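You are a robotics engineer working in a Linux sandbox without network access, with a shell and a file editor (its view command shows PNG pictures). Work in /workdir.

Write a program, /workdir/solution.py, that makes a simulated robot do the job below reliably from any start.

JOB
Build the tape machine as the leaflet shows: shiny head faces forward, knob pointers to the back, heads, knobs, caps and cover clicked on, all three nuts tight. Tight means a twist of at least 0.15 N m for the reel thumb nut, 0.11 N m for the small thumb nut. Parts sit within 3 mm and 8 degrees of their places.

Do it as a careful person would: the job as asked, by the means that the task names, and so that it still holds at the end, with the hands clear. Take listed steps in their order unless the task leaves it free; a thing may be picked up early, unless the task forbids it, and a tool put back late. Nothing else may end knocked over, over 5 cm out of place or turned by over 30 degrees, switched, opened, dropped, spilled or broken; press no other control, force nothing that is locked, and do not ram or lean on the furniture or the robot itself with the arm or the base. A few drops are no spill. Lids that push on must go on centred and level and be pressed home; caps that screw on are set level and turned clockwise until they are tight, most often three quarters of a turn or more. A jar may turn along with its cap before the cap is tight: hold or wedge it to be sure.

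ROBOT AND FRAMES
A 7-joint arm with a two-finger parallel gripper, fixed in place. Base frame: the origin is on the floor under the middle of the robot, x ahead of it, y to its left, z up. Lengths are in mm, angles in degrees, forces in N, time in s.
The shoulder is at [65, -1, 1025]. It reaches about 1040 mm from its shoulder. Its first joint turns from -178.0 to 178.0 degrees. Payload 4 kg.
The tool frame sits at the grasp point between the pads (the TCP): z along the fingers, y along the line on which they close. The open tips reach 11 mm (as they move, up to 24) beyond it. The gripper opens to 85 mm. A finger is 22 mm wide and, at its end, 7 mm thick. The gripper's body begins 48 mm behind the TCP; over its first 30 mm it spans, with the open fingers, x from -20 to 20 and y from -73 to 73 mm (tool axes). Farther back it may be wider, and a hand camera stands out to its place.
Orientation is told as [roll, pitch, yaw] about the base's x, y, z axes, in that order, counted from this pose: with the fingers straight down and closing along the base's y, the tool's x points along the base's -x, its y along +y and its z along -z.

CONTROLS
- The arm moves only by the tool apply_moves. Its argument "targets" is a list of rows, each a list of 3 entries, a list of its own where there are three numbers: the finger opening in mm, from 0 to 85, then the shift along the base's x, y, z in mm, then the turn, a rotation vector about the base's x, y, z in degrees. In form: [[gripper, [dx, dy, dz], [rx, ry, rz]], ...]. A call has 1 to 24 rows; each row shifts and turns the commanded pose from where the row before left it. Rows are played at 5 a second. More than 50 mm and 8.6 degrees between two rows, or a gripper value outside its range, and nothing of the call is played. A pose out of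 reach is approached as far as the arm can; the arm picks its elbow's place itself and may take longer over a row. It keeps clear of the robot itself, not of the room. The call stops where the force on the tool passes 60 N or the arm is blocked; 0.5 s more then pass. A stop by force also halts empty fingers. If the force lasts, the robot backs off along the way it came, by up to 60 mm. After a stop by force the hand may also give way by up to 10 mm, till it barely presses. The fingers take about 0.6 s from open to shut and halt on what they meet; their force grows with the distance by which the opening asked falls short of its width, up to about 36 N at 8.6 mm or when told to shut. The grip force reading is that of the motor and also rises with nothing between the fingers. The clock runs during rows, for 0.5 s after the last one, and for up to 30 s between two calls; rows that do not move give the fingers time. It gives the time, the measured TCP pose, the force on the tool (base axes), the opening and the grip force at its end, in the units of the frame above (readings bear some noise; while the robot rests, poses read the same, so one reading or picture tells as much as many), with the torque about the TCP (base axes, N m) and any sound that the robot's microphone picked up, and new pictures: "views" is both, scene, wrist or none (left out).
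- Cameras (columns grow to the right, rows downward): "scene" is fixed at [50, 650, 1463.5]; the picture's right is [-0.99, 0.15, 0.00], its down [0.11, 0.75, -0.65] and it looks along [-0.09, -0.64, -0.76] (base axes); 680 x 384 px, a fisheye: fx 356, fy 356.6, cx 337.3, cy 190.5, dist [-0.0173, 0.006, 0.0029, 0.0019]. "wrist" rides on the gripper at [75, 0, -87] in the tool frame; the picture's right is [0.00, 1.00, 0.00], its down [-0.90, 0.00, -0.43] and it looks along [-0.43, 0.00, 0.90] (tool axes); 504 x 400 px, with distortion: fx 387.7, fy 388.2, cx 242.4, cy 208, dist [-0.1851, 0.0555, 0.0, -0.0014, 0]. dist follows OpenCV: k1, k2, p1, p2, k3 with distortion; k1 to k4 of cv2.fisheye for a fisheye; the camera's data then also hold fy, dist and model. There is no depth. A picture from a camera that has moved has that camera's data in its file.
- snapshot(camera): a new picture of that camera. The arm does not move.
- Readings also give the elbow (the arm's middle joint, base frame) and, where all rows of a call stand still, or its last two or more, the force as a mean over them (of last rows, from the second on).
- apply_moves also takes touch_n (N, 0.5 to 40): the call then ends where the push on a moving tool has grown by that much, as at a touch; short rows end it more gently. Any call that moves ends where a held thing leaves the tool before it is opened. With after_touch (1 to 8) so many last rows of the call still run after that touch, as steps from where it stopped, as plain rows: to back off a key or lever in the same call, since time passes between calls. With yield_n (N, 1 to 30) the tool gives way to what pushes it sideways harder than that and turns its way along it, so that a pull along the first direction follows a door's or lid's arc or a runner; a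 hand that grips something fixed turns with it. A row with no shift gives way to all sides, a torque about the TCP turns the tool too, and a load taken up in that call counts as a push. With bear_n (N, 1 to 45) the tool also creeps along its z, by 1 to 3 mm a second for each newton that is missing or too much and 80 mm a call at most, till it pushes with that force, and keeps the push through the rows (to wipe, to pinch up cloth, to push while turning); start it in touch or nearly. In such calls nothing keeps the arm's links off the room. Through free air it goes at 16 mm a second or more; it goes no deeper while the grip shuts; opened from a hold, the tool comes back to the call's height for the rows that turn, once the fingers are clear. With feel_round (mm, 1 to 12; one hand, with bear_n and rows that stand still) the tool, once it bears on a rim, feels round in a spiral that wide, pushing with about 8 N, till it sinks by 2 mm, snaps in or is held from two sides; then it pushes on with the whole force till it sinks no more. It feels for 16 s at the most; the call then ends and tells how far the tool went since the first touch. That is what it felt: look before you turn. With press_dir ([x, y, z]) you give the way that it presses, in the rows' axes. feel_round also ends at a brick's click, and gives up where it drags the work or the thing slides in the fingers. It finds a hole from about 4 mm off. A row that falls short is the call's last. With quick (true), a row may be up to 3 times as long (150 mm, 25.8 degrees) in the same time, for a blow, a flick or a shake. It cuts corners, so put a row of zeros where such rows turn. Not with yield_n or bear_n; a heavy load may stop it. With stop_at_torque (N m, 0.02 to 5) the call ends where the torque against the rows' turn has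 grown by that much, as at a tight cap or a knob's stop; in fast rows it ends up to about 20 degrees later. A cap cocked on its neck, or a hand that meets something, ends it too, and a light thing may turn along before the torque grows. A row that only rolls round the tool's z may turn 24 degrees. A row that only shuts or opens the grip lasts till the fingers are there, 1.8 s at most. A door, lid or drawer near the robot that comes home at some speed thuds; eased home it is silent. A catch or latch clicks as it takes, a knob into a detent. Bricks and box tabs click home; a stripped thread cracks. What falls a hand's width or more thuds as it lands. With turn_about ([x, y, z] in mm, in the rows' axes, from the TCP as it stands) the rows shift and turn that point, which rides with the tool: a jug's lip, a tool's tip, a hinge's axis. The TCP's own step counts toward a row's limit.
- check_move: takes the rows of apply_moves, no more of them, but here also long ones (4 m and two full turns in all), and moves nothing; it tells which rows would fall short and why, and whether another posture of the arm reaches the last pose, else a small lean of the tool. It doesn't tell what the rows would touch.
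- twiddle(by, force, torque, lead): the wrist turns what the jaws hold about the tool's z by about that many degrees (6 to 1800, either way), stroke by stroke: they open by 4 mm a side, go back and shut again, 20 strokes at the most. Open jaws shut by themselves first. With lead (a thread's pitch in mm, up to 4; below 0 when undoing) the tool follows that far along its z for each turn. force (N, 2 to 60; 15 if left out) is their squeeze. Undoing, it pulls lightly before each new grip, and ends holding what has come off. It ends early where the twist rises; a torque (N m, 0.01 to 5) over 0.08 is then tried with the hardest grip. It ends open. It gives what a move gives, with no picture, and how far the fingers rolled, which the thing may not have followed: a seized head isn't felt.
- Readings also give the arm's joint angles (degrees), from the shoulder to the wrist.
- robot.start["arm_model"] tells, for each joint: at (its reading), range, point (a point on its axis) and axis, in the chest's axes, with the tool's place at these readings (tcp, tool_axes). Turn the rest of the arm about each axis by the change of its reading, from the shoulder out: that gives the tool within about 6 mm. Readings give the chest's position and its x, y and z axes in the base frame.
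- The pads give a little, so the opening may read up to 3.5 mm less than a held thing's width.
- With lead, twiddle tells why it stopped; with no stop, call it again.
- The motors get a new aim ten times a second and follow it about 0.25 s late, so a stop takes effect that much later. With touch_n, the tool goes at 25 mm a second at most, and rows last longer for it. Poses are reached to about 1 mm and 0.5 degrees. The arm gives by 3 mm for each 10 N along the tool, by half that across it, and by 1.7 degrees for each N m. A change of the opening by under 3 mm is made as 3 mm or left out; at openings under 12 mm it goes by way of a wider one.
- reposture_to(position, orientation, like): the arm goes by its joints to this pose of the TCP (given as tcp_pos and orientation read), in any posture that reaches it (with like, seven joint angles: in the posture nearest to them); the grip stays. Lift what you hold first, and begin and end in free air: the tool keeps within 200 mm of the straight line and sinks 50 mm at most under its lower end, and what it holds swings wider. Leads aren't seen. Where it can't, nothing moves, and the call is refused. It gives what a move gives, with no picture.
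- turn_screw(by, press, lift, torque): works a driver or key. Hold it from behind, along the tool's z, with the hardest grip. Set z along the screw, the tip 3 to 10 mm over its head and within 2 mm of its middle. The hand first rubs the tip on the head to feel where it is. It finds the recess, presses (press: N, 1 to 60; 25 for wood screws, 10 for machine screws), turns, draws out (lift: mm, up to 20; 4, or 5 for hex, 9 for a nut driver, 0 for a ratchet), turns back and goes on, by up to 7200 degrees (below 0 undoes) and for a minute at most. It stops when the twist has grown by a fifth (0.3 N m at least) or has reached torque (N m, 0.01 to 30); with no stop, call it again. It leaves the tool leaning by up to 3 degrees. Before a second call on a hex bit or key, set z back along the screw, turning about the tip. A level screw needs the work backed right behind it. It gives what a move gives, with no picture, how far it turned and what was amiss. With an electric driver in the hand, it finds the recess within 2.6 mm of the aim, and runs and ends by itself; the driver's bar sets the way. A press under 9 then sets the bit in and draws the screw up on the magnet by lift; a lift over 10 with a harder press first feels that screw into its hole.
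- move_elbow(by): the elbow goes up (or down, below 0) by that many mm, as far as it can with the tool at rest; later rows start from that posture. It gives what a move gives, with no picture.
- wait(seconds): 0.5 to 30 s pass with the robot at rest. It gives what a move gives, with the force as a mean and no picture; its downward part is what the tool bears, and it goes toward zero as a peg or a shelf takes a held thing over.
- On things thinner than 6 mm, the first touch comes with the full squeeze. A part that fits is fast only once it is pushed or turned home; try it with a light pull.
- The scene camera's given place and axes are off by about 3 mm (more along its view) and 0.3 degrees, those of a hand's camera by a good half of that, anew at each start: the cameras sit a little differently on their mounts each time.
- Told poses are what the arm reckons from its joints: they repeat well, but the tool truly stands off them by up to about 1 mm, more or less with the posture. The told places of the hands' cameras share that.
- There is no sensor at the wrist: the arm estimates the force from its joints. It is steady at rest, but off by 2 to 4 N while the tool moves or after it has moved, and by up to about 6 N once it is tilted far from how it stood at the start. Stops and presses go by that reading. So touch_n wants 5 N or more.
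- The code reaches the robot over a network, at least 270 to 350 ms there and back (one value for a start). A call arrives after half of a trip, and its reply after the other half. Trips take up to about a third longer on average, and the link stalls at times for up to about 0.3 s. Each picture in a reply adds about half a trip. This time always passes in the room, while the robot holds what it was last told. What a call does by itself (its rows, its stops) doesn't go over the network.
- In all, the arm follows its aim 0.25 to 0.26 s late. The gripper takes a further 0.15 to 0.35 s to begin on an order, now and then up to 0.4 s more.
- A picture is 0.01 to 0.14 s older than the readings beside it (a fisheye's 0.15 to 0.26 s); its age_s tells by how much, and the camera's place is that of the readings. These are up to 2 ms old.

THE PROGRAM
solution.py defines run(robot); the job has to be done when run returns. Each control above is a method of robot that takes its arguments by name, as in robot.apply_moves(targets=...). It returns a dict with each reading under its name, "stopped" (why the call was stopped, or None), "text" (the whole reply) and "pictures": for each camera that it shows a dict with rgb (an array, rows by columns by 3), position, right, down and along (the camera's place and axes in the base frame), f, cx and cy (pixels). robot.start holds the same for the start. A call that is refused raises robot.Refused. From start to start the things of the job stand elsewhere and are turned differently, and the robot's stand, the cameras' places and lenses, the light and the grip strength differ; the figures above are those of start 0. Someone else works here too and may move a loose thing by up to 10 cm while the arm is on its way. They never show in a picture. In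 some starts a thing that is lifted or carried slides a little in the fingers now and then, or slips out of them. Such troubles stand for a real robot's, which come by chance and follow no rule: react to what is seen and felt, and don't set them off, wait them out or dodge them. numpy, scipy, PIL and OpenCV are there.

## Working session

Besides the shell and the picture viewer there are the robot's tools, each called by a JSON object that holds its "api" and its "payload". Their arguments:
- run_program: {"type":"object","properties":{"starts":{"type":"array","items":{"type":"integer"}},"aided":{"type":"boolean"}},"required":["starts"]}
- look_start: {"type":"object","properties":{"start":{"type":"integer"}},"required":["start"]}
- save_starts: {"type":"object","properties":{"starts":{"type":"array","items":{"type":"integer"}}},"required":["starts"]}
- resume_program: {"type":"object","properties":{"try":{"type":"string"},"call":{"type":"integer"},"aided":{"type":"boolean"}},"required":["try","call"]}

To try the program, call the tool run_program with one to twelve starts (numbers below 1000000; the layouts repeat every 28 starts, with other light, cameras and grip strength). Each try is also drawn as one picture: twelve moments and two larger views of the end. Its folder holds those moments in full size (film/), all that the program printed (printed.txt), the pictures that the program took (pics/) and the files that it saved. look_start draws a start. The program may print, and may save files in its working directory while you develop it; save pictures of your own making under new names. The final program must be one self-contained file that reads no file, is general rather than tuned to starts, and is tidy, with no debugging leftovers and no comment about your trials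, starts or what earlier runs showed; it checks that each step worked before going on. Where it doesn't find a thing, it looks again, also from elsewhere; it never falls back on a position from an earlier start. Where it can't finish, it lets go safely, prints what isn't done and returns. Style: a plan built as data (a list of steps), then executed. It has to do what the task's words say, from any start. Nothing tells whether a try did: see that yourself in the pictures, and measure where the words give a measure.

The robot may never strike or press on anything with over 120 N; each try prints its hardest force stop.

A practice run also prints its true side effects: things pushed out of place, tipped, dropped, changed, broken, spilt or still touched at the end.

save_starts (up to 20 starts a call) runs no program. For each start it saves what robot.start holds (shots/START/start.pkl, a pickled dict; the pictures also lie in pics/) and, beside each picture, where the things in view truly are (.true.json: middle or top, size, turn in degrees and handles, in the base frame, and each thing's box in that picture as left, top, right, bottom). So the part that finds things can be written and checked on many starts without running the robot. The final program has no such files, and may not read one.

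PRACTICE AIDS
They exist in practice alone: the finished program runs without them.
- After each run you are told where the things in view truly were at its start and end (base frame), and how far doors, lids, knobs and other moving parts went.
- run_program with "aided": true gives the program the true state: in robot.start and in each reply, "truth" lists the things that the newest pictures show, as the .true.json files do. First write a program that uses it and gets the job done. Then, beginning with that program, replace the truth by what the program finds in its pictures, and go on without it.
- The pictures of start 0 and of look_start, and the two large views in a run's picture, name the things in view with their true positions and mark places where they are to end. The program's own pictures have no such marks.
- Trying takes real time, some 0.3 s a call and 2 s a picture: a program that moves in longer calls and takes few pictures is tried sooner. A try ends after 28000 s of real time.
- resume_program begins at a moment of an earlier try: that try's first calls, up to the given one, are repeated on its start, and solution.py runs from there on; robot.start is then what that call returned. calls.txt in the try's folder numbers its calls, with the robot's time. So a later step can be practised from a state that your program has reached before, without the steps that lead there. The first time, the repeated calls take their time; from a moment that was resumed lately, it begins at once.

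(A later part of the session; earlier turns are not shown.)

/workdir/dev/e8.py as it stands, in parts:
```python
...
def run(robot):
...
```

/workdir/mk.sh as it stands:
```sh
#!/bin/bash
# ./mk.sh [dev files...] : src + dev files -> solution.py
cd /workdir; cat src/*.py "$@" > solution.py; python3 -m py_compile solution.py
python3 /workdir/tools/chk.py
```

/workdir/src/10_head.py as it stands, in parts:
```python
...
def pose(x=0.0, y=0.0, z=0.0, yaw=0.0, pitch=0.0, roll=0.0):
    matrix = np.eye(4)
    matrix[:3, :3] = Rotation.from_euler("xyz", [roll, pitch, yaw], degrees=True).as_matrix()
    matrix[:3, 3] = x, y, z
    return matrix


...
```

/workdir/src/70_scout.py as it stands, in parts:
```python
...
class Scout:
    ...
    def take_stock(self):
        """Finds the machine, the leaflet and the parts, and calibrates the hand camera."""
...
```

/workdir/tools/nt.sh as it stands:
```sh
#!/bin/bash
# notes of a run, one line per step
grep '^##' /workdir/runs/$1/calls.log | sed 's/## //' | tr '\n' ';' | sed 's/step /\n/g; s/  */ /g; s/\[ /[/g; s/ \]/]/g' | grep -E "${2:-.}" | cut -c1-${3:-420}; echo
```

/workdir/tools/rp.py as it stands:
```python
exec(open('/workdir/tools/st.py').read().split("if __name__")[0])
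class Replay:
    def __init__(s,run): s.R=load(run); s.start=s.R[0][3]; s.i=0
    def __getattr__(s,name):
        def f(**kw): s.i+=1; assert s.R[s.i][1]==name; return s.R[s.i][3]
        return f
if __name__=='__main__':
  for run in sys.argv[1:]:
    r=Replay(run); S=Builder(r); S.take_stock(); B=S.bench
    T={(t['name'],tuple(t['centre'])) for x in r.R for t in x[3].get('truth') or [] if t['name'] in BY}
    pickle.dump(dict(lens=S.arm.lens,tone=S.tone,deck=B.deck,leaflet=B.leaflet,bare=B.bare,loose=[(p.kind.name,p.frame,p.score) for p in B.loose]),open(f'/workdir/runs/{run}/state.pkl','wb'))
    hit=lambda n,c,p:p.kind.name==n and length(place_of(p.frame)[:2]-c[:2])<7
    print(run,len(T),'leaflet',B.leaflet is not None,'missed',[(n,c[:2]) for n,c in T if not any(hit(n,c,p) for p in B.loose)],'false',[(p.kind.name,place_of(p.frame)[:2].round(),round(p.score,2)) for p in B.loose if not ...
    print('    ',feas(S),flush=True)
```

{"api": "run_program", "payload": {"starts": [2801,2802,2803,2804,2805,2806,2807,2808,2809,2810,2811,2812], "aided": true}}

```text
start 2801: the program ran to its end; ended at 1663 s after 494 calls; force stops 0; side effects: none; picture: runs/017_start2801/film.png
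truly, at the start (base frame, mm): tape machine chassis middle [461.0, 440.0, 792.0], turned 134.0 degrees; reel platter middle [466.0, 670.0, 745.0], turned -129.0 degrees; full reel middle [297.0, 625.0, 752.0], turned -49.0 degrees; guide roller middle [236.0, 533.0, 749.0], turned -90.0 degrees; reel platter middle [586.0, 114.0, 745.0], turned -69.0 degrees; empty reel middle [779.0, 151.0, 752.0], turned -60.0 degrees; guide roller middle [800.0, 267.0, 749.0], turned 175.0 degrees; rubber pinch roller middle [655.0, 305.0, 749.0], turned -170.0 degrees; reel thumb nut middle [156.0, 491.0, 747.0], turned 156.0 degrees; roller cap middle [353.0, 700.0, 746.0], turned -96.0 degrees; speed knob middle [451.0, 227.0, 749.0], turned -33.0 degrees; reel thumb nut middle [515.0, 154.0, 747.0], turned 147.0 degrees; roller cap middle [391.0, 298.0, 746.0], turned 157.0 degrees; level knob middle [681.0, 359.0, 749.0], turned -51.0 degrees; erase head middle [107.0, 589.0, 750.0], turned -165.0 degrees; record head middle [667.0, 33.0, 750.0], turned -35.0 degrees
truly, at the end (base frame, mm): tape machine chassis middle [461.0, 440.0, 792.0], turned 134.0 degrees; full reel middle [480.0, 355.0, 822.0], turned -81.0 degrees; guide roller middle [568.0, 380.0, 809.0], turned 136.0 degrees; reel platter middle [377.0, 462.0, 805.0], turned -133.0 degrees; empty reel middle [376.0, 463.0, 822.0], turned -61.0 degrees; guide roller middle [404.0, 549.0, 809.0], turned -174.0 degrees; rubber pinch roller middle [454.0, 564.0, 809.0], turned -118.0 degrees; reel thumb nut middle [480.0, 355.0, 841.0], turned 119.0 degrees; reel thumb nut middle [376.0, 463.0, 841.0], turned 100.0 degrees; roller cap middle [419.0, 564.0, 804.0], turned 115.0 degrees; level knob middle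 [573.0, 451.0, 809.0], turned 130.0 degrees; small thumb nut middle [454.0, 564.0, 825.0], turned -51.0 degrees; head cover middle [498.0, 476.0, 828.0], turned 134.0 degrees; tape machine leaflet middle [738.0, 643.0, 873.0], turned -38.0 degrees
step 2, record head call 74 the record head does not go home
   left at [496.84 476.48 801.83] [  0.43 -49.93   3.89]
   lies {'centre': [500.0, 477.0, 810.0], 'yaw': 134.0, 'tilt': 4} [ -1.39 -52.57  12.06]
   skipped
step 3, level knob call 168 the level knob does not sit right
   left at [573.63 452.95 804.56] [-69.88 -88.75   6.62]
   lies {'centre': [573.0, 451.0, 809.0], 'yaw': 130.0, 'tilt': 0} [-70.84 -86.94  11.06]
   skipped
step 5, right roller cap call 312 the roller cap does not go home
   left at [407.17 552.82 817.95] [117.65 -38.6   20.01]
   lies {'centre': [419.0, 564.0, 804.0], 'yaw': 115.0, 'tilt': 180} [117.45 -54.87   6.06]
   skipped
cpu 80 built 15

start 2802: the program ran to its end; ended at 2197 s after 597 calls; force stops 0; side effects: none; picture: runs/017_start2802/film.png
truly, at the start (base frame, mm): tape machine chassis middle [305.0, 470.0, 792.0], turned -45.0 degrees; reel platter middle [382.0, 695.0, 745.0], turned -163.0 degrees; full reel middle [-10.0, 748.0, 752.0], turned -102.0 degrees; guide roller middle [149.0, 680.0, 749.0], turned -130.0 degrees; reel platter middle [543.0, 506.0, 745.0], turned -174.0 degrees; empty reel middle [600.0, 339.0, 752.0], turned -55.0 degrees; guide roller middle [348.0, 218.0, 749.0], turned -21.0 degrees; rubber pinch roller middle [409.0, 196.0, 749.0], turned 87.0 degrees; reel thumb nut middle [132.0, 434.0, 747.0], turned -79.0 degrees; speed knob middle [81.0, 679.0, 749.0], turned 124.0 degrees; reel thumb nut middle [412.0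, 618.0, 747.0], turned -146.0 degrees; roller cap middle [558.0, 426.0, 746.0], turned -38.0 degrees; level knob middle [173.0, 380.0, 749.0], turned 38.0 degrees; erase head middle [-105.0, 622.0, 750.0], turned 52.0 degrees; record head middle [221.0, 324.0, 750.0], turned 86.0 degrees; playback head middle [125.0, 607.0, 750.0], turned -111.0 degrees
truly, at the end (base frame, mm): tape machine chassis middle [305.0, 470.0, 792.0], turned -45.0 degrees; reel platter middle [389.0, 448.0, 805.0], turned 170.0 degrees; full reel middle [284.0, 555.0, 822.0], turned -143.0 degrees; guide roller middle [363.0, 361.0, 809.0], turned -166.0 degrees; empty reel middle [390.0, 448.0, 822.0], turned -92.0 degrees; guide roller middle [197.0, 529.0, 809.0], turned -38.0 degrees; rubber pinch roller middle [313.0, 347.0, 809.0], turned 144.0 degrees; reel thumb nut middle [389.0, 448.0, 841.0], turned -84.0 degrees; roller cap middle [363.0, 361.0, 825.0], turned 40.0 degrees; speed knob middle [159.0, 492.0, 809.0], turned -46.0 degrees; reel thumb nut middle [284.0, 555.0, 841.0], turned -160.0 degrees; roller cap middle [197.0, 529.0, 825.0], turned 37.0 degrees; level knob middle [193.0, 458.0, 809.0], turned -41.0 degrees; erase head middle [-105.0, 622.0, 750.0], turned 52.0 degrees; small thumb nut middle [313.0, 346.0, 825.0], turned 101.0 degrees; head cover middle [268.0, 433.0, 828.0], turned -45.0 degrees
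step 2, erase head call 46 the erase head could not be taken up
step 2, erase head call 91 the erase head could not be taken up
step 2, erase head call 136 the erase head could not be taken up
step 4, rubber pinch roller call 289 the rubber pinch roller is no longer there
step 7, right reel platter call 433 the part slipped out of the fingers
   left at [331.67 695.58 870.21] [-142.03  177.21   72.24]
   lies {'centre': [382.0, 692.0, 745.0], 'yaw': -166.0, 'tilt': 0} [-104.2   210.59  -52.98]
step 8, empty reel call 501 the part slipped out of the fingers
   left at [601.5  339.35 765.1 ] [301.15 119.86 -32.87]
   lies {'centre': [597.0, 336.0, 752.0], 'yaw': -57.0, 'tilt': 0} [300.39 114.3  -45.98]
step 9, left reel thumb nut call 532 the part slipped out of the fingers
   left at [411.66 618.4  765.1 ] [-30.92 180.14 -32.88]
   lies {'centre': [412.0, 620.0, 747.0], 'yaw': -147.0, 'tilt': 0} [-31.83 181.5  -50.98]
cpu 262 built 17

start 2803: the program ran to its end; ended at 2177 s after 599 calls; force stops 0; side effects: none; picture: runs/017_start2803/film.png
truly, at the start (base frame, mm): tape machine chassis middle [341.0, 458.0, 792.0], turned -46.0 degrees; reel platter middle [478.0, 557.0, 745.0], turned -28.0 degrees; full reel middle [134.0, 723.0, 752.0], turned -45.0 degrees; guide roller middle [392.0, 737.0, 749.0], turned 99.0 degrees; reel platter middle [677.0, 385.0, 745.0], turned 79.0 degrees; empty reel middle [814.0, 338.0, 752.0], turned -166.0 degrees; guide roller middle [463.0, 245.0, 749.0], turned 13.0 degrees; rubber pinch roller middle [676.0, 166.0, 749.0], turned -42.0 degrees; reel thumb nut middle [425.0, 610.0, 747.0], turned -9.0 degrees; roller cap middle [173.0, 603.0, 746.0], turned 176.0 degrees; speed knob middle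 [61.0, 477.0, 749.0], turned -8.0 degrees; reel thumb nut middle [377.0, 201.0, 747.0], turned 47.0 degrees; roller cap middle [521.0, 266.0, 746.0], turned -14.0 degrees; level knob middle [201.0, 370.0, 749.0], turned 43.0 degrees; erase head middle [339.0, 678.0, 750.0], turned -147.0 degrees; record head middle [611.0, 272.0, 750.0], turned -29.0 degrees
truly, at the end (base frame, mm): tape machine chassis middle [341.0, 458.0, 792.0], turned -46.0 degrees; reel platter middle [426.0, 435.0, 805.0], turned -65.0 degrees; full reel middle [322.0, 543.0, 822.0], turned -70.0 degrees; guide roller middle [398.0, 348.0, 809.0], turned 14.0 degrees; empty reel middle [425.0, 435.0, 822.0], turned 175.0 degrees; guide roller middle [234.0, 519.0, 809.0], turned 27.0 degrees; rubber pinch roller middle [348.0, 334.0, 809.0], turned 11.0 degrees; reel thumb nut middle [426.0, 435.0, 841.0], turned 51.0 degrees; roller cap middle [234.0, 519.0, 825.0], turned 138.0 degrees; speed knob middle [196.0, 482.0, 809.0], turned -46.0 degrees; reel thumb nut middle [322.0, 543.0, 841.0], turned -6.0 degrees; roller cap middle [398.0, 349.0, 825.0], turned -30.0 degrees; level knob middle [201.0, 370.0, 749.0], turned 43.0 degrees; record head middle [303.0, 421.0, 808.0], turned -46.0 degrees; playback head middle [326.0, 396.0, 808.0], turned -46.0 degrees; small thumb nut middle [348.0, 334.0, 825.0], turned 19.0 degrees
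step 3, level knob call 168 the level knob could not be taken up
step 3, level knob call 209 the level knob could not be taken up
step 3, level knob call 251 the level knob could not be taken up
step 6, head cover call 407 the part has shifted in the fingers
step 9, right reel thumb nut call 556 the part slipped out of the fingers
   left at [475.83 557.28 866.49] [ 21.66 166.86  68.43]
   lies {'centre': [426.0, 609.0, 747.0], 'yaw': 11.0, 'tilt': 0} [-50.16 166.82 -51.06]
cpu 271 built 17

start 2804: the program ran to its end; ended at 1517 s after 444 calls; force stops 0; side effects: none; picture: runs/017_start2804/film.png
truly, at the start (base frame, mm): tape machine chassis middle [466.0, 366.0, 792.0], turned 140.0 degrees; reel platter middle [457.0, 617.0, 745.0], turned 40.0 degrees; full reel middle [199.0, 640.0, 752.0], turned -89.0 degrees; guide roller middle [269.0, 488.0, 749.0], turned -78.0 degrees; reel platter middle [594.0, 106.0, 745.0], turned 123.0 degrees; empty reel middle [851.0, 148.0, 752.0], turned 36.0 degrees; guide roller middle [518.0, 17.0, 749.0], turned -124.0 degrees; rubber pinch roller middle [674.0, 200.0, 749.0], turned -40.0 degrees; reel thumb nut middle [193.0, 343.0, 747.0], turned 148.0 degrees; roller cap middle [413.0, 202.0, 746.0], turned -76.0 degrees; speed knob middle [192.0, 472.0, 749.0], turned 44.0 degrees; reel thumb nut middle [332.0, 196.0, 747.0], turned -77.0 degrees; roller cap middle [698.0, 61.0, 746.0], turned -180.0 degrees; level knob middle [733.0, 15.0, 749.0], turned 37.0 degrees; erase head middle [221.0, 406.0, 750.0], turned 162.0 degrees; record head middle [569.0, 168.0, 750.0], turned -100.0 degrees
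truly, at the end (base frame, mm): tape machine chassis middle [467.0, 366.0, 792.0], turned 140.0 degrees; reel platter middle [380.0, 380.0, 805.0], turned 33.0 degrees; full reel middle [495.0, 283.0, 822.0], turned -139.0 degrees; guide roller middle [399.0, 469.0, 809.0], turned -180.0 degrees; empty reel middle [380.0, 380.0, 822.0], turned 17.0 degrees; guide roller middle [580.0, 317.0, 809.0], turned 173.0 degrees; rubber pinch roller middle [447.0, 489.0, 809.0], turned 9.0 degrees; reel thumb nut middle [495.0, 283.0, 841.0], turned 100.0 degrees; roller cap middle [399.0, 469.0, 825.0], turned -86.0 degrees; speed knob middle [613.0, 358.0, 809.0], turned 137.0 degrees; reel thumb nut middle [380.0, 380.0, 841.0], turned -108.0 degrees; roller cap middle [579.0, 317.0, 825.0], turned 169.0 degrees; level knob middle [577.0, 388.0, 809.0], turned 140.0 degrees; small thumb nut middle [447.0, 489.0, 825.0], turned -159.0 degrees; head cover middle [500.0, 406.0, 828.0], turned 140.0 degrees; tape machine leaflet middle [765.0, 508.0, 873.0], turned -49.0 degrees
cpu 73 built 18

start 2805: the program ran to its end; ended at 1469 s after 430 calls; force stops 0; side effects: none; picture: runs/017_start2805/film.png
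truly, at the start (base frame, mm): tape machine chassis middle [453.0, -30.0, 792.0], turned -88.0 degrees; reel platter middle [511.0, 209.0, 745.0], turned -179.0 degrees; full reel middle [579.0, 345.0, 752.0], turned -59.0 degrees; guide roller middle [612.0, 171.0, 749.0], turned 19.0 degrees; reel platter middle [382.0, -269.0, 745.0], turned 75.0 degrees; empty reel middle [621.0, -377.0, 752.0], turned 16.0 degrees; guide roller middle [670.0, -57.0, 749.0], turned -148.0 degrees; rubber pinch roller middle [276.0, -20.0, 749.0], turned -136.0 degrees; reel thumb nut middle [409.0, -380.0, 747.0], turned -69.0 degrees; roller cap middle [424.0, -498.0, 746.0], turned -24.0 degrees; level knob middle [688.0, -207.0, 749.0], turned -97.0 degrees; erase head middle [625.0, 90.0, 750.0], turned -90.0 degrees; record head middle [311.0, -246.0, 750.0], turned -71.0 degrees; playback head middle [670.0, 63.0, 750.0], turned -171.0 degrees; small thumb nut middle [342.0, -406.0, 746.0], turned -3.0 degrees; head cover middle [352.0, 416.0, 745.0], turned 97.0 degrees
truly, at the end (base frame, mm): tape machine chassis middle [453.0, -29.0, 792.0], turned -89.0 degrees; reel platter middle [500.0, -103.0, 805.0], turned 14.0 degrees; full reel middle [496.0, 47.0, 822.0], turned -86.0 degrees; guide roller middle [421.0, -149.0, 809.0], turned -39.0 degrees; empty reel middle [500.0, -103.0, 822.0], turned 25.0 degrees; guide roller middle [415.0, 88.0, 809.0], turned 174.0 degrees; rubber pinch roller middle [375.0, -125.0, 809.0], turned -162.0 degrees; reel thumb nut middle [500.0, -103.0, 841.0], turned 100.0 degrees; roller cap middle [421.0, -148.0, 825.0], turned 13.0 degrees; speed knob middle [362.0, 86.0, 809.0], turned -91.0 degrees; reel thumb nut middle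 [496.0, 47.0, 841.0], turned -92.0 degrees; roller cap middle [415.0, 88.0, 825.0], turned 97.0 degrees; level knob middle [363.0, 38.0, 809.0], turned -87.0 degrees; small thumb nut middle [374.0, -125.0, 825.0], turned -28.0 degrees; head cover middle [401.0, -31.0, 828.0], turned -88.0 degrees; tape machine leaflet middle [831.0, 79.0, 873.0], turned -81.0 degrees
step 2, record head call 59 the record head is no longer there
cpu 81 built 18

start 2806: the program ran to its end; ended at 1460 s after 408 calls; force stops 0; side effects: none; picture: runs/017_start2806/film.png
truly, at the start (base frame, mm): tape machine chassis middle [462.0, 121.0, 792.0], turned 85.0 degrees; reel platter middle [433.0, 543.0, 745.0], turned 60.0 degrees; full reel middle [522.0, 401.0, 752.0], turned 159.0 degrees; guide roller middle [422.0, 465.0, 749.0], turned 48.0 degrees; reel platter middle [607.0, -147.0, 745.0], turned 10.0 degrees; empty reel middle [630.0, -281.0, 752.0], turned 53.0 degrees; guide roller middle [364.0, -144.0, 749.0], turned -14.0 degrees; rubber pinch roller middle [371.0, -251.0, 749.0], turned -124.0 degrees; reel thumb nut middle [681.0, 118.0, 747.0], turned -17.0 degrees; speed knob middle [619.0, 222.0, 749.0], turned -117.0 degrees; reel thumb nut middle [442.0, -147.0, 747.0], turned -2.0 degrees; roller cap middle [455.0, -342.0, 746.0], turned -147.0 degrees; level knob middle [520.0, -120.0, 749.0], turned 154.0 degrees; erase head middle [268.0, 178.0, 750.0], turned -75.0 degrees; record head middle [623.0, 24.0, 750.0], turned 168.0 degrees; playback head middle [396.0, 378.0, 750.0], turned 42.0 degrees
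truly, at the end (base frame, mm): tape machine chassis middle [462.0, 121.0, 792.0], turned 85.0 degrees; full reel middle [410.0, 50.0, 822.0], turned 137.0 degrees; guide roller middle [507.0, 234.0, 809.0], turned 123.0 degrees; reel platter middle [424.0, 199.0, 805.0], turned -11.0 degrees; empty reel middle [424.0, 199.0, 822.0], turned 140.0 degrees; guide roller middle [486.0, -1.0, 809.0], turned -55.0 degrees; rubber pinch roller middle [552.0, 207.0, 809.0], turned -150.0 degrees; reel thumb nut middle [410.0, 50.0, 841.0], turned -107.0 degrees; roller cap middle [486.0, 0.0, 825.0], turned -89.0 degrees; speed knob middle [539.0, -5.0, 809.0], turned 85.0 degrees; reel thumb nut middle [424.0, 199.0, 841.0], turned 107.0 degrees; roller cap middle [508.0, 235.0, 825.0], turned -62.0 degrees; level knob middle [543.0, 43.0, 809.0], turned 86.0 degrees; small thumb nut middle [551.0, 207.0, 825.0], turned -90.0 degrees; head cover middle [514.0, 116.0, 828.0], turned -95.0 degrees
step 2, record head call 47 the record head is no longer there
cpu 72 built 18

start 2807: the program ran to its end; ended at 2062 s after 578 calls; force stops 0; side effects: none; picture: runs/017_start2807/film.png
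truly, at the start (base frame, mm): tape machine chassis middle [327.0, -347.0, 792.0], turned 46.0 degrees; reel platter middle [545.0, -379.0, 745.0], turned -77.0 degrees; full reel middle [744.0, -193.0, 752.0], turned -35.0 degrees; guide roller middle [645.0, -134.0, 749.0], turned 127.0 degrees; reel platter middle [15.0, -487.0, 745.0], turned 138.0 degrees; empty reel middle [324.0, -656.0, 752.0], turned -144.0 degrees; guide roller middle [-32.0, -576.0, 749.0], turned 180.0 degrees; rubber pinch roller middle [233.0, -715.0, 749.0], turned -40.0 degrees; reel thumb nut middle [642.0, -424.0, 747.0], turned -26.0 degrees; speed knob middle [493.0, -485.0, 749.0], turned -127.0 degrees; reel thumb nut middle [133.0, -532.0, 747.0], turned -109.0 degrees; roller cap middle [144.0, -447.0, 746.0], turned -144.0 degrees; level knob middle [117.0, -809.0, 749.0], turned 176.0 degrees; erase head middle [498.0, -168.0, 750.0], turned -162.0 degrees; record head middle [89.0, -606.0, 750.0], turned -134.0 degrees; playback head middle [265.0, -199.0, 750.0], turned 98.0 degrees
truly, at the end (base frame, mm): tape machine chassis middle [327.0, -347.0, 792.0], turned 46.0 degrees; reel platter middle [346.0, -261.0, 805.0], turned -31.0 degrees; full reel middle [158.0, -665.0, 763.0], turned -154.0 degrees; guide roller middle [434.0, -286.0, 809.0], turned 63.0 degrees; reel platter middle [242.0, -369.0, 805.0], turned -176.0 degrees; empty reel middle [173.0, -619.0, 772.0], turned -161.0 degrees; guide roller middle [270.0, -457.0, 809.0], turned -141.0 degrees; rubber pinch roller middle [450.0, -335.0, 809.0], turned 3.0 degrees; reel thumb nut middle [242.0, -370.0, 841.0], turned -126.0 degrees; roller cap middle [433.0, -286.0, 825.0], turned -64.0 degrees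; speed knob middle [309.0, -493.0, 809.0], turned 39.0 degrees; reel thumb nut middle [346.0, -262.0, 841.0], turned -64.0 degrees; roller cap middle [270.0, -456.0, 825.0], turned -39.0 degrees; erase head middle [342.0, -408.0, 808.0], turned 46.0 degrees; record head middle [365.0, -384.0, 808.0], turned 46.0 degrees; playback head middle [389.0, -359.0, 808.0], turned 46.0 degrees
step 3, level knob call 163 the level knob could not be taken up
   left at [ 120.29 -649.24  740.29] [-361.67  -60.42  -57.89]
   lies {'centre': [120.0, -651.0, 749.0], 'yaw': 177.0, 'tilt': 0} [-363.15  -61.43  -49.18]
step 3, level knob call 198 the level knob could not be taken up
step 3, level knob call 228 the level knob could not be taken up
step 5, right roller cap call 336 the roller cap is no longer there
step 6, head cover call 372 the part slipped out of the fingers
   left at [ 494.96 -178.46  870.2 ] [237.49  -5.54  72.02]
   skipped
step 8, full reel call 432 the part has shifted in the fingers
step 8, full reel call 441 something is in the way of the fingers
step 8, full reel call 469 the full reel could not be taken up
step 8, empty reel call 504 the empty reel could not be taken up
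   left at [ 170.35 -621.77  762.84] [-307.21  -77.59  -35.34]
   lies {'centre': [173.0, -619.0, 772.0], 'yaw': -161.0, 'tilt': 25} [-303.38  -77.59  -26.18]
   skipped
cpu 266 built 14

start 2808: the program ran to its end; ended at 1575 s after 450 calls; force stops 1, the hardest at 60 N; side effects: none; picture: runs/017_start2808/film.png
truly, at the start (base frame, mm): tape machine chassis middle [414.0, 371.0, 792.0], turned -45.0 degrees; reel platter middle [229.0, 529.0, 745.0], turned 16.0 degrees; full reel middle [560.0, 481.0, 752.0], turned -42.0 degrees; guide roller middle [276.0, 584.0, 749.0], turned -136.0 degrees; reel platter middle [647.0, 15.0, 745.0], turned -43.0 degrees; empty reel middle [701.0, 201.0, 752.0], turned 48.0 degrees; guide roller middle [553.0, 207.0, 749.0], turned -100.0 degrees; rubber pinch roller middle [471.0, 121.0, 749.0], turned 60.0 degrees; reel thumb nut middle [151.0, 379.0, 747.0], turned -174.0 degrees; speed knob middle [160.0, 461.0, 749.0], turned -53.0 degrees; reel thumb nut middle [617.0, 270.0, 747.0], turned 139.0 degrees; roller cap middle [610.0, 94.0, 746.0], turned -105.0 degrees; level knob middle [407.0, 163.0, 749.0], turned 106.0 degrees; erase head middle [329.0, 228.0, 750.0], turned 131.0 degrees; record head middle [683.0, 402.0, 750.0], turned -122.0 degrees; playback head middle [94.0, 498.0, 750.0], turned 40.0 degrees
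truly, at the end (base frame, mm): tape machine chassis middle [414.0, 371.0, 792.0], turned -45.0 degrees; full reel middle [392.0, 456.0, 822.0], turned -54.0 degrees; guide roller middle [305.0, 430.0, 809.0], turned 177.0 degrees; reel platter middle [499.0, 350.0, 805.0], turned -90.0 degrees; empty reel middle [499.0, 351.0, 822.0], turned 32.0 degrees; guide roller middle [472.0, 263.0, 809.0], turned -95.0 degrees; rubber pinch roller middle [423.0, 247.0, 809.0], turned 134.0 degrees; reel thumb nut middle [392.0, 456.0, 841.0], turned 126.0 degrees; roller cap middle [305.0, 430.0, 825.0], turned 137.0 degrees; speed knob middle [268.0, 393.0, 809.0], turned -41.0 degrees; reel thumb nut middle [498.0, 350.0, 841.0], turned -178.0 degrees; roller cap middle [472.0, 263.0, 825.0], turned -151.0 degrees; level knob middle [302.0, 359.0, 809.0], turned -42.0 degrees; playback head middle [389.0, 298.0, 807.0], turned -45.0 degrees; small thumb nut middle [423.0, 248.0, 825.0], turned -172.0 degrees; head cover middle [377.0, 335.0, 828.0], turned -45.0 degrees
step 2, playback head call 118 the playback head does not sit right
   left at [402.39 309.98 803.69] [ 34.72 -50.43   5.7 ]
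   lies {'centre': [389.0, 298.0, 807.0], 'yaw': -45.0, 'tilt': 90} [ 33.66 -68.37   9.01]
   skipped
cpu 101 built 17

start 2809: the program ran to its end; ended at 1967 s after 536 calls; force stops 0; side effects: none; picture: runs/017_start2809/film.png
truly, at the start (base frame, mm): tape machine chassis middle [507.0, 188.0, 792.0], turned -88.0 degrees; reel platter middle [545.0, 657.0, 745.0], turned -94.0 degrees; full reel middle [590.0, 512.0, 752.0], turned -90.0 degrees; guide roller middle [549.0, 397.0, 749.0], turned 88.0 degrees; reel platter middle [693.0, 123.0, 745.0], turned 84.0 degrees; empty reel middle [693.0, -204.0, 752.0], turned 127.0 degrees; guide roller middle [463.0, -185.0, 749.0], turned -96.0 degrees; rubber pinch roller middle [543.0, -34.0, 749.0], turned -23.0 degrees; reel thumb nut middle [674.0, 367.0, 747.0], turned -33.0 degrees; roller cap middle [408.0, 624.0, 746.0], turned 126.0 degrees; speed knob middle [667.0, 191.0, 749.0], turned -6.0 degrees; reel thumb nut middle [604.0, -89.0, 747.0], turned 118.0 degrees; roller cap middle [715.0, 62.0, 746.0], turned -116.0 degrees; level knob middle [346.0, 224.0, 749.0], turned 151.0 degrees; erase head middle [696.0, 474.0, 750.0], turned 19.0 degrees; record head middle [524.0, -214.0, 750.0], turned -130.0 degrees
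truly, at the end (base frame, mm): tape machine chassis middle [505.0, 187.0, 792.0], turned -88.0 degrees; reel platter middle [553.0, 113.0, 805.0], turned -166.0 degrees; full reel middle [548.0, 263.0, 822.0], turned -163.0 degrees; guide roller middle [468.0, 303.0, 809.0], turned -1.0 degrees; empty reel middle [553.0, 113.0, 822.0], turned 126.0 degrees; guide roller middle [474.0, 68.0, 809.0], turned -134.0 degrees; rubber pinch roller middle [427.0, 90.0, 809.0], turned 39.0 degrees; reel thumb nut middle [548.0, 263.0, 841.0], turned 51.0 degrees; roller cap middle [467.0, 304.0, 825.0], turned 47.0 degrees; speed knob middle [414.0, 302.0, 809.0], turned -86.0 degrees; reel thumb nut middle [553.0, 113.0, 841.0], turned -129.0 degrees; roller cap middle [474.0, 68.0, 825.0], turned 167.0 degrees; level knob middle [346.0, 224.0, 749.0], turned 151.0 degrees; erase head middle [451.0, 219.0, 808.0], turned -88.0 degrees; record head middle [452.0, 185.0, 808.0], turned -88.0 degrees; playback head middle [453.0, 151.0, 808.0], turned -88.0 degrees
step 3, level knob call 159 the level knob could not be taken up
step 3, level knob call 202 the level knob could not be taken up
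step 3, level knob call 243 the level knob could not be taken up
step 7, right reel platter call 431 the part slipped out of the fingers
   left at [555.13 113.54 821.75] [75.66 44.55 23.66]
   lies {'centre': [553.0, 113.0, 805.0], 'yaw': -173.0, 'tilt': 0} [76.11 42.4   6.91]
   skipped
cpu 217 built 16

start 2810: the program ran to its end; ended at 1874 s after 529 calls; force stops 0; side effects: none; picture: runs/017_start2810/film.png
truly, at the start (base frame, mm): tape machine chassis middle [338.0, 378.0, 792.0], turned -45.0 degrees; reel platter middle [329.0, 696.0, 745.0], turned 55.0 degrees; full reel middle [-28.0, 588.0, 752.0], turned 58.0 degrees; guide roller middle [307.0, 622.0, 749.0], turned -121.0 degrees; reel platter middle [478.0, 474.0, 745.0], turned 22.0 degrees; empty reel middle [727.0, 198.0, 752.0], turned 63.0 degrees; guide roller middle [424.0, 97.0, 749.0], turned -10.0 degrees; rubber pinch roller middle [486.0, 130.0, 749.0], turned 128.0 degrees; reel thumb nut middle [247.0, 217.0, 747.0], turned -74.0 degrees; roller cap middle [243.0, 679.0, 746.0], turned -164.0 degrees; speed knob middle [211.0, 289.0, 749.0], turned 162.0 degrees; reel thumb nut middle [300.0, 189.0, 747.0], turned 8.0 degrees; roller cap middle [383.0, 123.0, 746.0], turned 30.0 degrees; level knob middle [581.0, 55.0, 749.0], turned 78.0 degrees; erase head middle [254.0, 730.0, 750.0], turned -121.0 degrees; record head middle [469.0, 74.0, 750.0], turned -133.0 degrees
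truly, at the end (base frame, mm): tape machine chassis middle [338.0, 378.0, 792.0], turned -45.0 degrees; full reel middle [316.0, 463.0, 822.0], turned 23.0 degrees; guide roller middle [397.0, 270.0, 809.0], turned 103.0 degrees; reel platter middle [423.0, 357.0, 805.0], turned -21.0 degrees; empty reel middle [422.0, 357.0, 822.0], turned 48.0 degrees; guide roller middle [229.0, 436.0, 809.0], turned 155.0 degrees; rubber pinch roller middle [347.0, 254.0, 809.0], turned -167.0 degrees; reel thumb nut middle [316.0, 463.0, 841.0], turned -118.0 degrees; roller cap middle [408.0, 248.0, 805.0], turned 149.0 degrees; speed knob middle [192.0, 399.0, 809.0], turned -48.0 degrees; reel thumb nut middle [423.0, 357.0, 841.0], turned -2.0 degrees; roller cap middle [229.0, 437.0, 825.0], turned 96.0 degrees; level knob middle [226.0, 365.0, 809.0], turned -30.0 degrees; small thumb nut middle [561.0, 357.0, 746.0], turned 109.0 degrees; head cover middle [301.0, 342.0, 828.0], turned -45.0 degrees; tape machine leaflet middle [611.0, 583.0, 873.0], turned -40.0 degrees
step 2, playback head call 104 the playback head does not go home
   left at [326.71 318.1  800.6 ] [ 32.71 -50.7    2.58]
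   skipped
step 3, level knob call 162 the level knob does not sit right
   left at [228.17 363.86 804.55] [-69.42 -87.78   6.53]
   lies {'centre': [226.0, 365.0, 809.0], 'yaw': -30.0, 'tilt': 0} [-71.75 -88.5   10.97]
   skipped
step 5, small thumb nut call 256 no small thumb nut is to be seen
step 5, small thumb nut call 290 no small thumb nut is to be seen
step 5, small thumb nut call 326 no small thumb nut is to be seen
step 5, right roller cap call 375 the roller cap does not sit right
   left at [398.19 268.86 816.55] [118.11 -35.17  18.52]
   lies {'centre': [408.0, 248.0, 805.0], 'yaw': 149.0, 'tilt': 177} [139.78 -43.03   6.97]
   skipped
cpu 286 built 14

start 2811: the program ran to its end; ended at 2085 s after 540 calls; force stops 0; side effects: none; picture: runs/017_start2811/film.png
truly, at the start (base frame, mm): tape machine chassis middle [455.0, -30.0, 792.0], turned -90.0 degrees; reel platter middle [638.0, 191.0, 745.0], turned -128.0 degrees; full reel middle [567.0, 332.0, 752.0], turned -139.0 degrees; guide roller middle [435.0, 177.0, 749.0], turned 79.0 degrees; reel platter middle [404.0, -312.0, 745.0], turned -148.0 degrees; empty reel middle [469.0, -454.0, 752.0], turned 145.0 degrees; guide roller middle [272.0, -295.0, 749.0], turned -26.0 degrees; rubber pinch roller middle [302.0, -418.0, 749.0], turned 64.0 degrees; reel thumb nut middle [311.0, 319.0, 747.0], turned -145.0 degrees; roller cap middle [618.0, 106.0, 746.0], turned -68.0 degrees; speed knob middle [468.0, 317.0, 749.0], turned 89.0 degrees; reel thumb nut middle [657.0, -3.0, 747.0], turned -36.0 degrees; roller cap middle [559.0, -321.0, 746.0], turned 113.0 degrees; level knob middle [674.0, -87.0, 749.0], turned 107.0 degrees; erase head middle [385.0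, 187.0, 750.0], turned 147.0 degrees; record head middle [508.0, -257.0, 750.0], turned -136.0 degrees
truly, at the end (base frame, mm): tape machine chassis middle [455.0, -30.0, 792.0], turned -90.0 degrees; full reel middle [501.0, 45.0, 822.0], turned 143.0 degrees; guide roller middle [419.0, -148.0, 809.0], turned -10.0 degrees; reel platter middle [499.0, -106.0, 805.0], turned 164.0 degrees; empty reel middle [500.0, -105.0, 822.0], turned 144.0 degrees; guide roller middle [420.0, 88.0, 809.0], turned -67.0 degrees; rubber pinch roller middle [373.0, -124.0, 809.0], turned 75.0 degrees; reel thumb nut middle [500.0, -105.0, 841.0], turned 142.0 degrees; roller cap middle [420.0, 88.0, 825.0], turned 22.0 degrees; speed knob middle [367.0, 88.0, 809.0], turned -74.0 degrees; reel thumb nut middle [500.0, 45.0, 841.0], turned -63.0 degrees; roller cap middle [420.0, -148.0, 825.0], turned 20.0 degrees; level knob middle [367.0, 40.0, 809.0], turned -92.0 degrees; erase head middle [401.0, 4.0, 808.0], turned -90.0 degrees; record head middle [430.0, -47.0, 808.0], turned -111.0 degrees; playback head middle [401.0, -64.0, 808.0], turned -91.0 degrees
step 2, record head call 79 the record head does not sit right
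   left at [404.38 -29.52 796.74] [  0.02 -50.49  -1.27]
   lies {'centre': [408.0, -51.0, 808.0], 'yaw': -89.0, 'tilt': 0} [ 21.5  -46.88  10.  ]
   skipped
step 3, speed knob call 152 the speed knob does not sit right
   left at [366.54  87.75 799.7 ] [-117.27  -88.28    1.7 ]
   lies {'centre': [367.0, 88.0, 809.0], 'yaw': -73.0, 'tilt': 0} [-117.52  -87.82   11.  ]
   skipped
step 5, right roller cap call 282 the roller cap is no longer there
step 6, head cover call 337 the head cover could not be taken up
step 6, head cover call 376 the head cover could not be taken up
step 6, head cover call 413 the head cover could not be taken up
step 8, full reel call 453 the part slipped out of the fingers
   left at [569.01 331.84 777.2 ] [-361.27  114.29  -20.8 ]
   lies {'centre': [570.0, 339.0, 752.0], 'yaw': -137.0, 'tilt': 0} [-368.43  115.29  -46.  ]
cpu 225 built 15

start 2812: the program ran to its end; ended at 1571 s after 450 calls; force stops 0; side effects: none; picture: runs/017_start2812/film.png
truly, at the start (base frame, mm): tape machine chassis middle [321.0, 479.0, 792.0], turned -139.0 degrees; reel platter middle [257.0, 668.0, 745.0], turned -28.0 degrees; full reel middle [91.0, 806.0, 752.0], turned 42.0 degrees; guide roller middle [69.0, 545.0, 749.0], turned -124.0 degrees; reel platter middle [516.0, 411.0, 745.0], turned -129.0 degrees; empty reel middle [678.0, 254.0, 752.0], turned -163.0 degrees; guide roller middle [411.0, 215.0, 749.0], turned 13.0 degrees; rubber pinch roller middle [586.0, 42.0, 749.0], turned -57.0 degrees; reel thumb nut middle [115.0, 386.0, 747.0], turned 74.0 degrees; roller cap middle [-34.0, 510.0, 746.0], turned -169.0 degrees; speed knob middle [315.0, 720.0, 749.0], turned 59.0 degrees; reel thumb nut middle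 [561.0, 132.0, 747.0], turned 80.0 degrees; roller cap middle [481.0, 176.0, 746.0], turned 114.0 degrees; level knob middle [395.0, 270.0, 749.0], turned -160.0 degrees; erase head middle [89.0, 488.0, 750.0], turned -88.0 degrees; record head middle [473.0, 343.0, 750.0], turned -134.0 degrees
truly, at the end (base frame, mm): tape machine chassis middle [321.0, 479.0, 792.0], turned -139.0 degrees; reel platter middle [293.0, 397.0, 805.0], turned -117.0 degrees; full reel middle [407.0, 494.0, 822.0], turned -47.0 degrees; guide roller middle [387.0, 582.0, 809.0], turned 117.0 degrees; empty reel middle [293.0, 396.0, 822.0], turned -153.0 degrees; guide roller middle [209.0, 428.0, 809.0], turned 53.0 degrees; rubber pinch roller middle [197.0, 479.0, 809.0], turned 24.0 degrees; reel thumb nut middle [407.0, 494.0, 841.0], turned 68.0 degrees; roller cap middle [388.0, 582.0, 825.0], turned -97.0 degrees; speed knob middle [353.0, 623.0, 809.0], turned -139.0 degrees; reel thumb nut middle [293.0, 396.0, 841.0], turned 36.0 degrees; roller cap middle [209.0, 429.0, 825.0], turned 154.0 degrees; level knob middle [317.0, 591.0, 809.0], turned -139.0 degrees; erase head middle [312.0, 542.0, 808.0], turned -140.0 degrees; record head middle [286.0, 520.0, 808.0], turned -139.0 degrees; playback head middle [260.0, 497.0, 808.0], turned -140.0 degrees
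step 6, head cover call 329 the head cover does not go home
   left at [287.49 517.66 822.3 ] [  0.25 -52.33  24.11]
   skipped
cpu 101 built 17
```

```bash
cd /workdir
sed -i 's/cut -c1-${3:-420}/sed "s\/ 0\\.\\]\/]\/g; s\/ -0\\.\\]\/]\/g" | cut -c1-${3:-420}/' tools/nt.sh
for r in 01 08 10 11; do echo == $r; tools/nt.sh 017_start28$r "head;.*TROUBLE" 1100; done
```

```text
== 01
2, record head;low [-0.24 -0.18] 0.64;held [-0. -2.5 -25.59] -2.92 19.2;slide 0.0 -0.25 0.34 0.35 fit [0.36] 0.59 0.35;deck [-0.11 0.] 112 0.7;at [-0.31 -0.99 6.39] -0.15;in grip False [0.32 0.9 3.88];press 1.55 False;TROUBLE 74 the record head does not go home;LIES 75 81 {'name': 'record head', 'centre': [500.0, 477.0, 810.0], 'size': [18.0, 19.0, 20.0], 'yaw': 134.0, 'tilt': 4, 'foot_top_z': [799.0, 821.0]};

== 08
2, playback head;low [0.02 -0.11] 0.67;held [-0.1 -2.5 -26.61] -1.97 18.7;slide 2.0 2.0 0.16 0.46 fit [-0.15 0.15] -0.25 0.49;deck [-0.11 0.21] 116 0.64;at [-0.97 -0.44 5.7] 0.05;in grip False [0.97 0.54 5.71];press -14.1 False;result [-4.47 -1.32] -0.2 0.29;TROUBLE 118 the playback head does not sit right;LIES 119 125 {'name': 'playback head', 'centre': [389.0, 298.0, 807.0], 'size': [18.0, 19.0, 20.0], 'yaw': -45.0, 'tilt': 90, 'foot_top_z': [797.0, 818.0]};

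== 10
2, playback head;low [-0.13 -0.34] 0.61;held [0.05 -2.5 -25.1] -2.54 18.8;slide 1.5 1.5 0.28 0.59 fit [-0.04 0.51] 0.44 0.73;deck [-0.29 0.02] 104 0.63;at [0.94 -0.4 5.08] -0.42;in grip False [-1.18 0.5 2.59];press 1.87 False;TROUBLE 104 the playback head does not go home;

== 11
2, record head;low [0.36 -0.01] 0.73;held [0.3 2.5 -26.12] 2.88 18.7;slide 9.75 9.75 0.28 0.47 fit [-0.08 -0.09] -1.52 0.45;deck [-0.09 0.2] 115 0.68;at [0.63 0.36 -0.96] 0.09;in grip False [1.33 0.32 -2.05];press -12.11 False;result [3.17 4.53] 1.59 0.22;TROUBLE 79 the record head does not sit right;LIES 80 86 {'name': 'record head', 'centre': [408.0, -51.0, 808.0], 'size': [18.0, 19.0, 20.0], 'yaw': -89.0, 'tilt': 0, 'foot_top_z': [798.0, 818.0]};
```

```bash
cd /workdir; cat > tools/seg.sh <<'E'
#!/bin/bash
# seg.sh RUN from to : compact calls
awk -v a=$2 -v b=$3 '/^[0-9]/{n=$1} n>=a&&n<=b' /workdir/runs/$1/calls.log | sed 's/stopped in row [0-9]*: the force on the tool changed by as much.*/TOUCH/; s/d: \[0,0,0\],//; s/ mv / /; s/; the commanded pose.*//' | cut -c1-${4:-215}
E
chmod +x tools/seg.sh; tools/seg.sh 017_start2801 59 73; echo; tools/seg.sh 017_start2808 103 116; echo; tools/seg.sh 017_start2810 92 103;  echo; tools/seg.sh 017_start2811 64 75
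```

```text
59 t188.6 {d: [-0.4,0.4,-10.6],g: 0.0,n: 3} -> [499.2,478.4,836.5] [-0.2,-0.1,-46.1] F[1.4,0.0,1.4] w18.9 ff38.9 
60 t190.4 {touch_n: 6,d: [0.4,0.2,-17.0],g: 0.0,n: 7} -> [498.5,478.2,830.7] [-0.2,0.0,-46.1] F[-0.7,-1.0,3.2] w18.9 ff38.3 TOUCH
61 t192.1 {bear_n: 10,g: 0.0,n: 4} -> [498.8,478.3,829.9] [-0.4,0.0,-46.1] F[-3.2,-3.2,10.4] w18.9 ff38.6 
## at [-0.31 -0.99  6.39] -0.15
62 t194.1 {bear_n: 16,g: 0.0,n: 6} -> [498.6,478.2,829.5] [-0.3,0.0,-46.1] F[-4.5,-5.1,16.2] w18.9 ff38.6 
63 t196.2 {bear_n: 24,g: 0.0,n: 6} -> [498.8,478.3,827.4] [-0.2,0.0,-46.1] F[-6.3,-7.8,23.9] w18.9 ff38.9 
## in grip False [0.32 0.9  3.88]
64 t198.3 {bear_n: 2,g: 0.0,n: 6} -> [498.8,478.3,827.4] [-0.4,0.1,-46.1] F[-1.2,-1.0,1.7] w18.9 ff38.5 
65 t200.1 {g: 26.9,n: 3} -> [499.8,478.5,828.5] [-0.4,0.1,-46.1] F[0.1,0.9,1.5] w26.9 ff0.1 
66 t201.2 {d: [0.0,0.0,35.2],g: 26.9,n: 1} -> [499.5,478.9,863.1] [0.2,-0.2,-46.1] F[0.8,0.1,1.7] w26.9 ff0.1 
67 t203.1 {g: 0.0,n: 3} -> [499.4,478.1,863.9] [0.2,-0.3,-46.1] F[0.1,-0.4,1.9] w0.0 ff31.0 
68 t204.3 {d: [-1.6,-1.2,-13.2],g: 0.0,n: 2} -> [497.8,476.8,850.3] [0.1,0.2,-46.1] F[0.1,-0.5,1.0] w0.0 ff31.1 
69 t206.6 {touch_n: 6,d: [-0.0,0.1,-12.6],g: 0.0,n: 7} -> [498.1,477.2,844.9] [0.0,0.2,-46.1] F[0.6,-0.6,3.3] w0.0 ff31.2 TOUCH
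70 t208.7 {bear_n: 24,g: 0.0,n: 6} -> [500.3,479.4,845.0] [0.6,0.0,-46.3] F[1.0,-2.4,24.0] w0.0 ff31.3 
71 t210.8 {bear_n: 34,g: 0.0,n: 6} -> [500.9,480.1,844.7] [0.8,0.0,-46.3] F[-2.2,-4.6,34.0] w0.0 ff31.4 
72 t212.9 {bear_n: 45,g: 0.0,n: 6} -> [500.9,480.0,844.7] [0.9,0.0,-46.3] F[-5.1,-8.1,44.6] w0.0 ff31.6 
73 t214.7 {bear_n: 6,g: 0.0,n: 5} -> [498.7,478.0,843.3] [-0.1,0.1,-46.1] F[2.0,-0.4,7.2] w0.0 ff31.1 
## press 1.55 False

103 t287.6 {touch_n: 6,d: [0.2,0.3,-17.8],g: 0.0,n: 8} -> [400.5,308.2,832.3] [0.1,0.0,135.3] F[0.0,-0.2,1.4] w18.7 ff35.2 TOUCH
104 t289.3 {bear_n: 10,g: 0.0,n: 4} -> [400.6,308.2,832.3] [0.0,0.0,135.3] F[-1.5,-1.7,8.9] w18.7 ff34.6 
## at [-0.97 -0.44  5.7 ] 0.05
105 t291.3 {bear_n: 16,g: 0.0,n: 6} -> [400.6,308.2,832.3] [-0.1,0.0,135.3] F[-2.7,-3.1,15.0] w18.7 ff34.8 
106 t293.4 {bear_n: 24,g: 0.0,n: 6} -> [400.6,308.2,832.3] [-0.2,0.0,135.4] F[-4.6,-5.4,24.8] w18.7 ff35.0 
## in grip False [0.97 0.54 5.71]
107 t295.4 {bear_n: 2,g: 0.0,n: 6} -> [400.6,308.3,832.3] [0.1,0.0,135.3] F[0.2,-0.2,1.0] w18.7 ff34.6 
108 t297.2 {g: 26.7,n: 3} -> [400.6,308.2,832.3] [0.1,0.0,135.3] F[0.1,-0.4,1.1] w26.8 ff0.1 
109 t298.3 {d: [0.0,0.0,31.5],g: 26.7,n: 1} -> [399.8,308.7,863.8] [-0.3,0.1,135.2] F[0.1,-0.1,1.1] w26.8 ff0.0 
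110 t300.3 {g: 0.0,n: 3} -> [400.0,308.4,863.6] [-0.3,0.1,135.3] F[0.3,-0.5,0.9] w0.0 ff27.4 
111 t301.6 {d: [1.4,1.9,-12.8],g: 0.0,n: 2} -> [401.1,310.2,850.4] [0.3,0.1,135.3] F[1.1,-0.5,1.2] w0.0 ff27.9 
112 t303.8 {touch_n: 6,d: [0.3,0.1,-12.6],g: 0.0,n: 7} -> [400.9,310.0,839.3] [-0.2,0.1,135.3] F[1.1,0.2,4.6] w0.0 ff27.8 
113 t305.9 {bear_n: 24,g: 0.0,n: 6} -> [407.7,314.5,835.2] [-1.2,0.0,135.2] F[6.4,3.7,23.4] w0.0 ff28.1 
114 t307.9 {bear_n: 34,g: 0.0,n: 6} -> [409.1,315.8,834.5] [-1.4,-0.1,135.2] F[6.5,2.9,33.4] w0.0 ff28.4 
115 t309.1 {bear_n: 45,g: 0.0,n: 6} -> [410.3,317.0,832.7] [-1.6,-0.2,135.2] F[1.6,-0.4,2.2] w0.5 ff0.9 stopped in row 2: the force on the tool passed its limit at 60 N (the readings are from after the stop)
116 t310.9 {bear_n: 6,g: 0.0,n: 5} -> [410.8,317.1,827.7] [-1.8,-0.2,135.2] F[0.1,-0.4,1.5] w0.0 ff0.0 
## press -14.1 False

92 t245.5 {bear_n: 16,g: 0.0,n: 6} -> [324.8,316.2,829.0] [-0.3,-0.2,134.8] F[-4.8,-1.7,15.7] w18.8 ff51.3 
93 t247.6 {bear_n: 24,g: 0.0,n: 6} -> [324.9,316.2,827.2] [-0.4,-0.1,134.9] F[-6.5,-3.8,25.0] w18.8 ff50.9 
## in grip False [-1.18  0.5   2.59]
94 t249.6 {bear_n: 2,g: 0.0,n: 6} -> [325.0,316.2,827.2] [-0.1,-0.2,134.8] F[-2.7,1.2,1.9] w18.8 ff50.6 
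95 t251.3 {g: 26.8,n: 3} -> [325.4,315.2,827.2] [-0.1,-0.2,134.8] F[-1.3,0.1,0.9] w26.4 ff0.0 
96 t252.5 {d: [0.0,0.0,36.6],g: 26.8,n: 1} -> [325.7,315.0,863.7] [0.0,0.2,134.8] F[-1.0,0.5,1.6] w26.4 ff0.2 
97 t254.3 {g: 0.0,n: 3} -> [325.8,315.0,863.6] [0.0,0.2,134.8] F[-0.6,0.6,1.7] w0.0 ff41.0 
98 t255.6 {d: [1.4,2.0,-12.8],g: 0.0,n: 2} -> [327.7,317.5,851.1] [0.1,0.2,134.8] F[-2.5,-1.1,1.3] w0.0 ff40.7 
99 t257.6 {touch_n: 6,d: [-0.5,-0.5,-13.3],g: 0.0,n: 7} -> [327.1,317.3,845.9] [-0.1,-0.2,134.8] F[-2.3,0.7,0.7] w0.0 ff41.1 TOUCH
100 t259.6 {bear_n: 24,g: 0.0,n: 6} -> [328.7,319.1,846.0] [-0.7,-0.1,134.8] F[-2.4,-1.1,23.9] w0.0 ff40.4 
101 t261.7 {bear_n: 34,g: 0.0,n: 6} -> [329.8,320.1,845.6] [-0.9,-0.1,135.0] F[-2.5,-2.0,33.8] w0.0 ff41.3 
102 t263.7 {bear_n: 45,g: 0.0,n: 6} -> [329.8,320.1,845.5] [-1.0,-0.1,135.1] F[-4.3,-3.5,44.7] w0.0 ff41.2 
103 t265.6 {bear_n: 6,g: 0.0,n: 5} -> [327.1,317.2,843.7] [-0.2,-0.2,134.8] F[-1.3,0.5,5.4] w0.0 ff41.1 
## press 1.87 False

64 t197.0 {touch_n: 6,d: [0.8,0.4,-17.0],g: 0.0,n: 7} -> [401.6,-29.4,832.9] [0.0,-0.3,-89.9] F[1.2,0.8,2.3] w18.7 ff36.8 TOUCH
65 t198.6 {bear_n: 10,g: 0.0,n: 4} -> [401.6,-29.4,832.9] [0.1,-0.3,-89.9] F[-0.4,1.2,9.7] w18.7 ff36.6 
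## at [ 0.63  0.36 -0.96] 0.09
66 t200.6 {bear_n: 16,g: 0.0,n: 6} -> [401.6,-29.4,832.9] [0.1,-0.3,-89.9] F[-1.9,1.2,17.2] w18.7 ff36.4 
67 t202.7 {bear_n: 24,g: 0.0,n: 6} -> [401.5,-29.9,831.8] [0.2,-0.6,-90.1] F[-3.7,-1.4,25.5] w19.3 ff37.0 
## in grip False [ 1.33  0.32 -2.05]
68 t204.7 {bear_n: 2,g: 0.0,n: 6} -> [401.9,-29.0,832.6] [0.0,-0.3,-89.9] F[1.4,-0.6,-1.0] w19.3 ff36.5 
69 t206.6 {g: 27.3,n: 3} -> [402.0,-29.1,832.6] [0.1,-0.3,-89.9] F[1.4,-0.7,-0.7] w27.5 ff0.1 
70 t207.6 {d: [0.0,0.0,31.2],g: 27.3,n: 1} -> [402.1,-29.2,864.5] [0.1,0.2,-90.0] F[-1.0,0.3,-0.6] w27.5 ff0.1 
71 t209.7 {g: 0.0,n: 3} -> [401.9,-28.8,864.0] [-0.1,0.2,-90.0] F[0.7,0.3,-0.2] w0.0 ff30.0 
72 t210.9 {d: [1.9,-0.5,-13.2],g: 0.0,n: 2} -> [404.0,-29.5,850.2] [-0.2,0.2,-89.9] F[1.1,1.9,3.6] w0.0 ff30.2 
73 t213.1 {touch_n: 6,d: [-0.2,0.2,-12.4],g: 0.0,n: 7} -> [403.1,-28.6,839.6] [0.2,-0.2,-89.9] F[0.8,-0.1,6.3] w0.0 ff27.1 
74 t215.2 {bear_n: 24,g: 0.0,n: 6} -> [403.6,-29.5,829.6] [0.1,-0.1,-89.9] F[1.0,1.1,7.1] w0.0 ff29.6 
75 t217.2 {bear_n: 34,g: 0.0,n: 6} -> [403.6,-29.5,829.5] [0.2,-0.3,-90.0] F[-4.5,1.4,33.4] w0.0 ff28.9 
```

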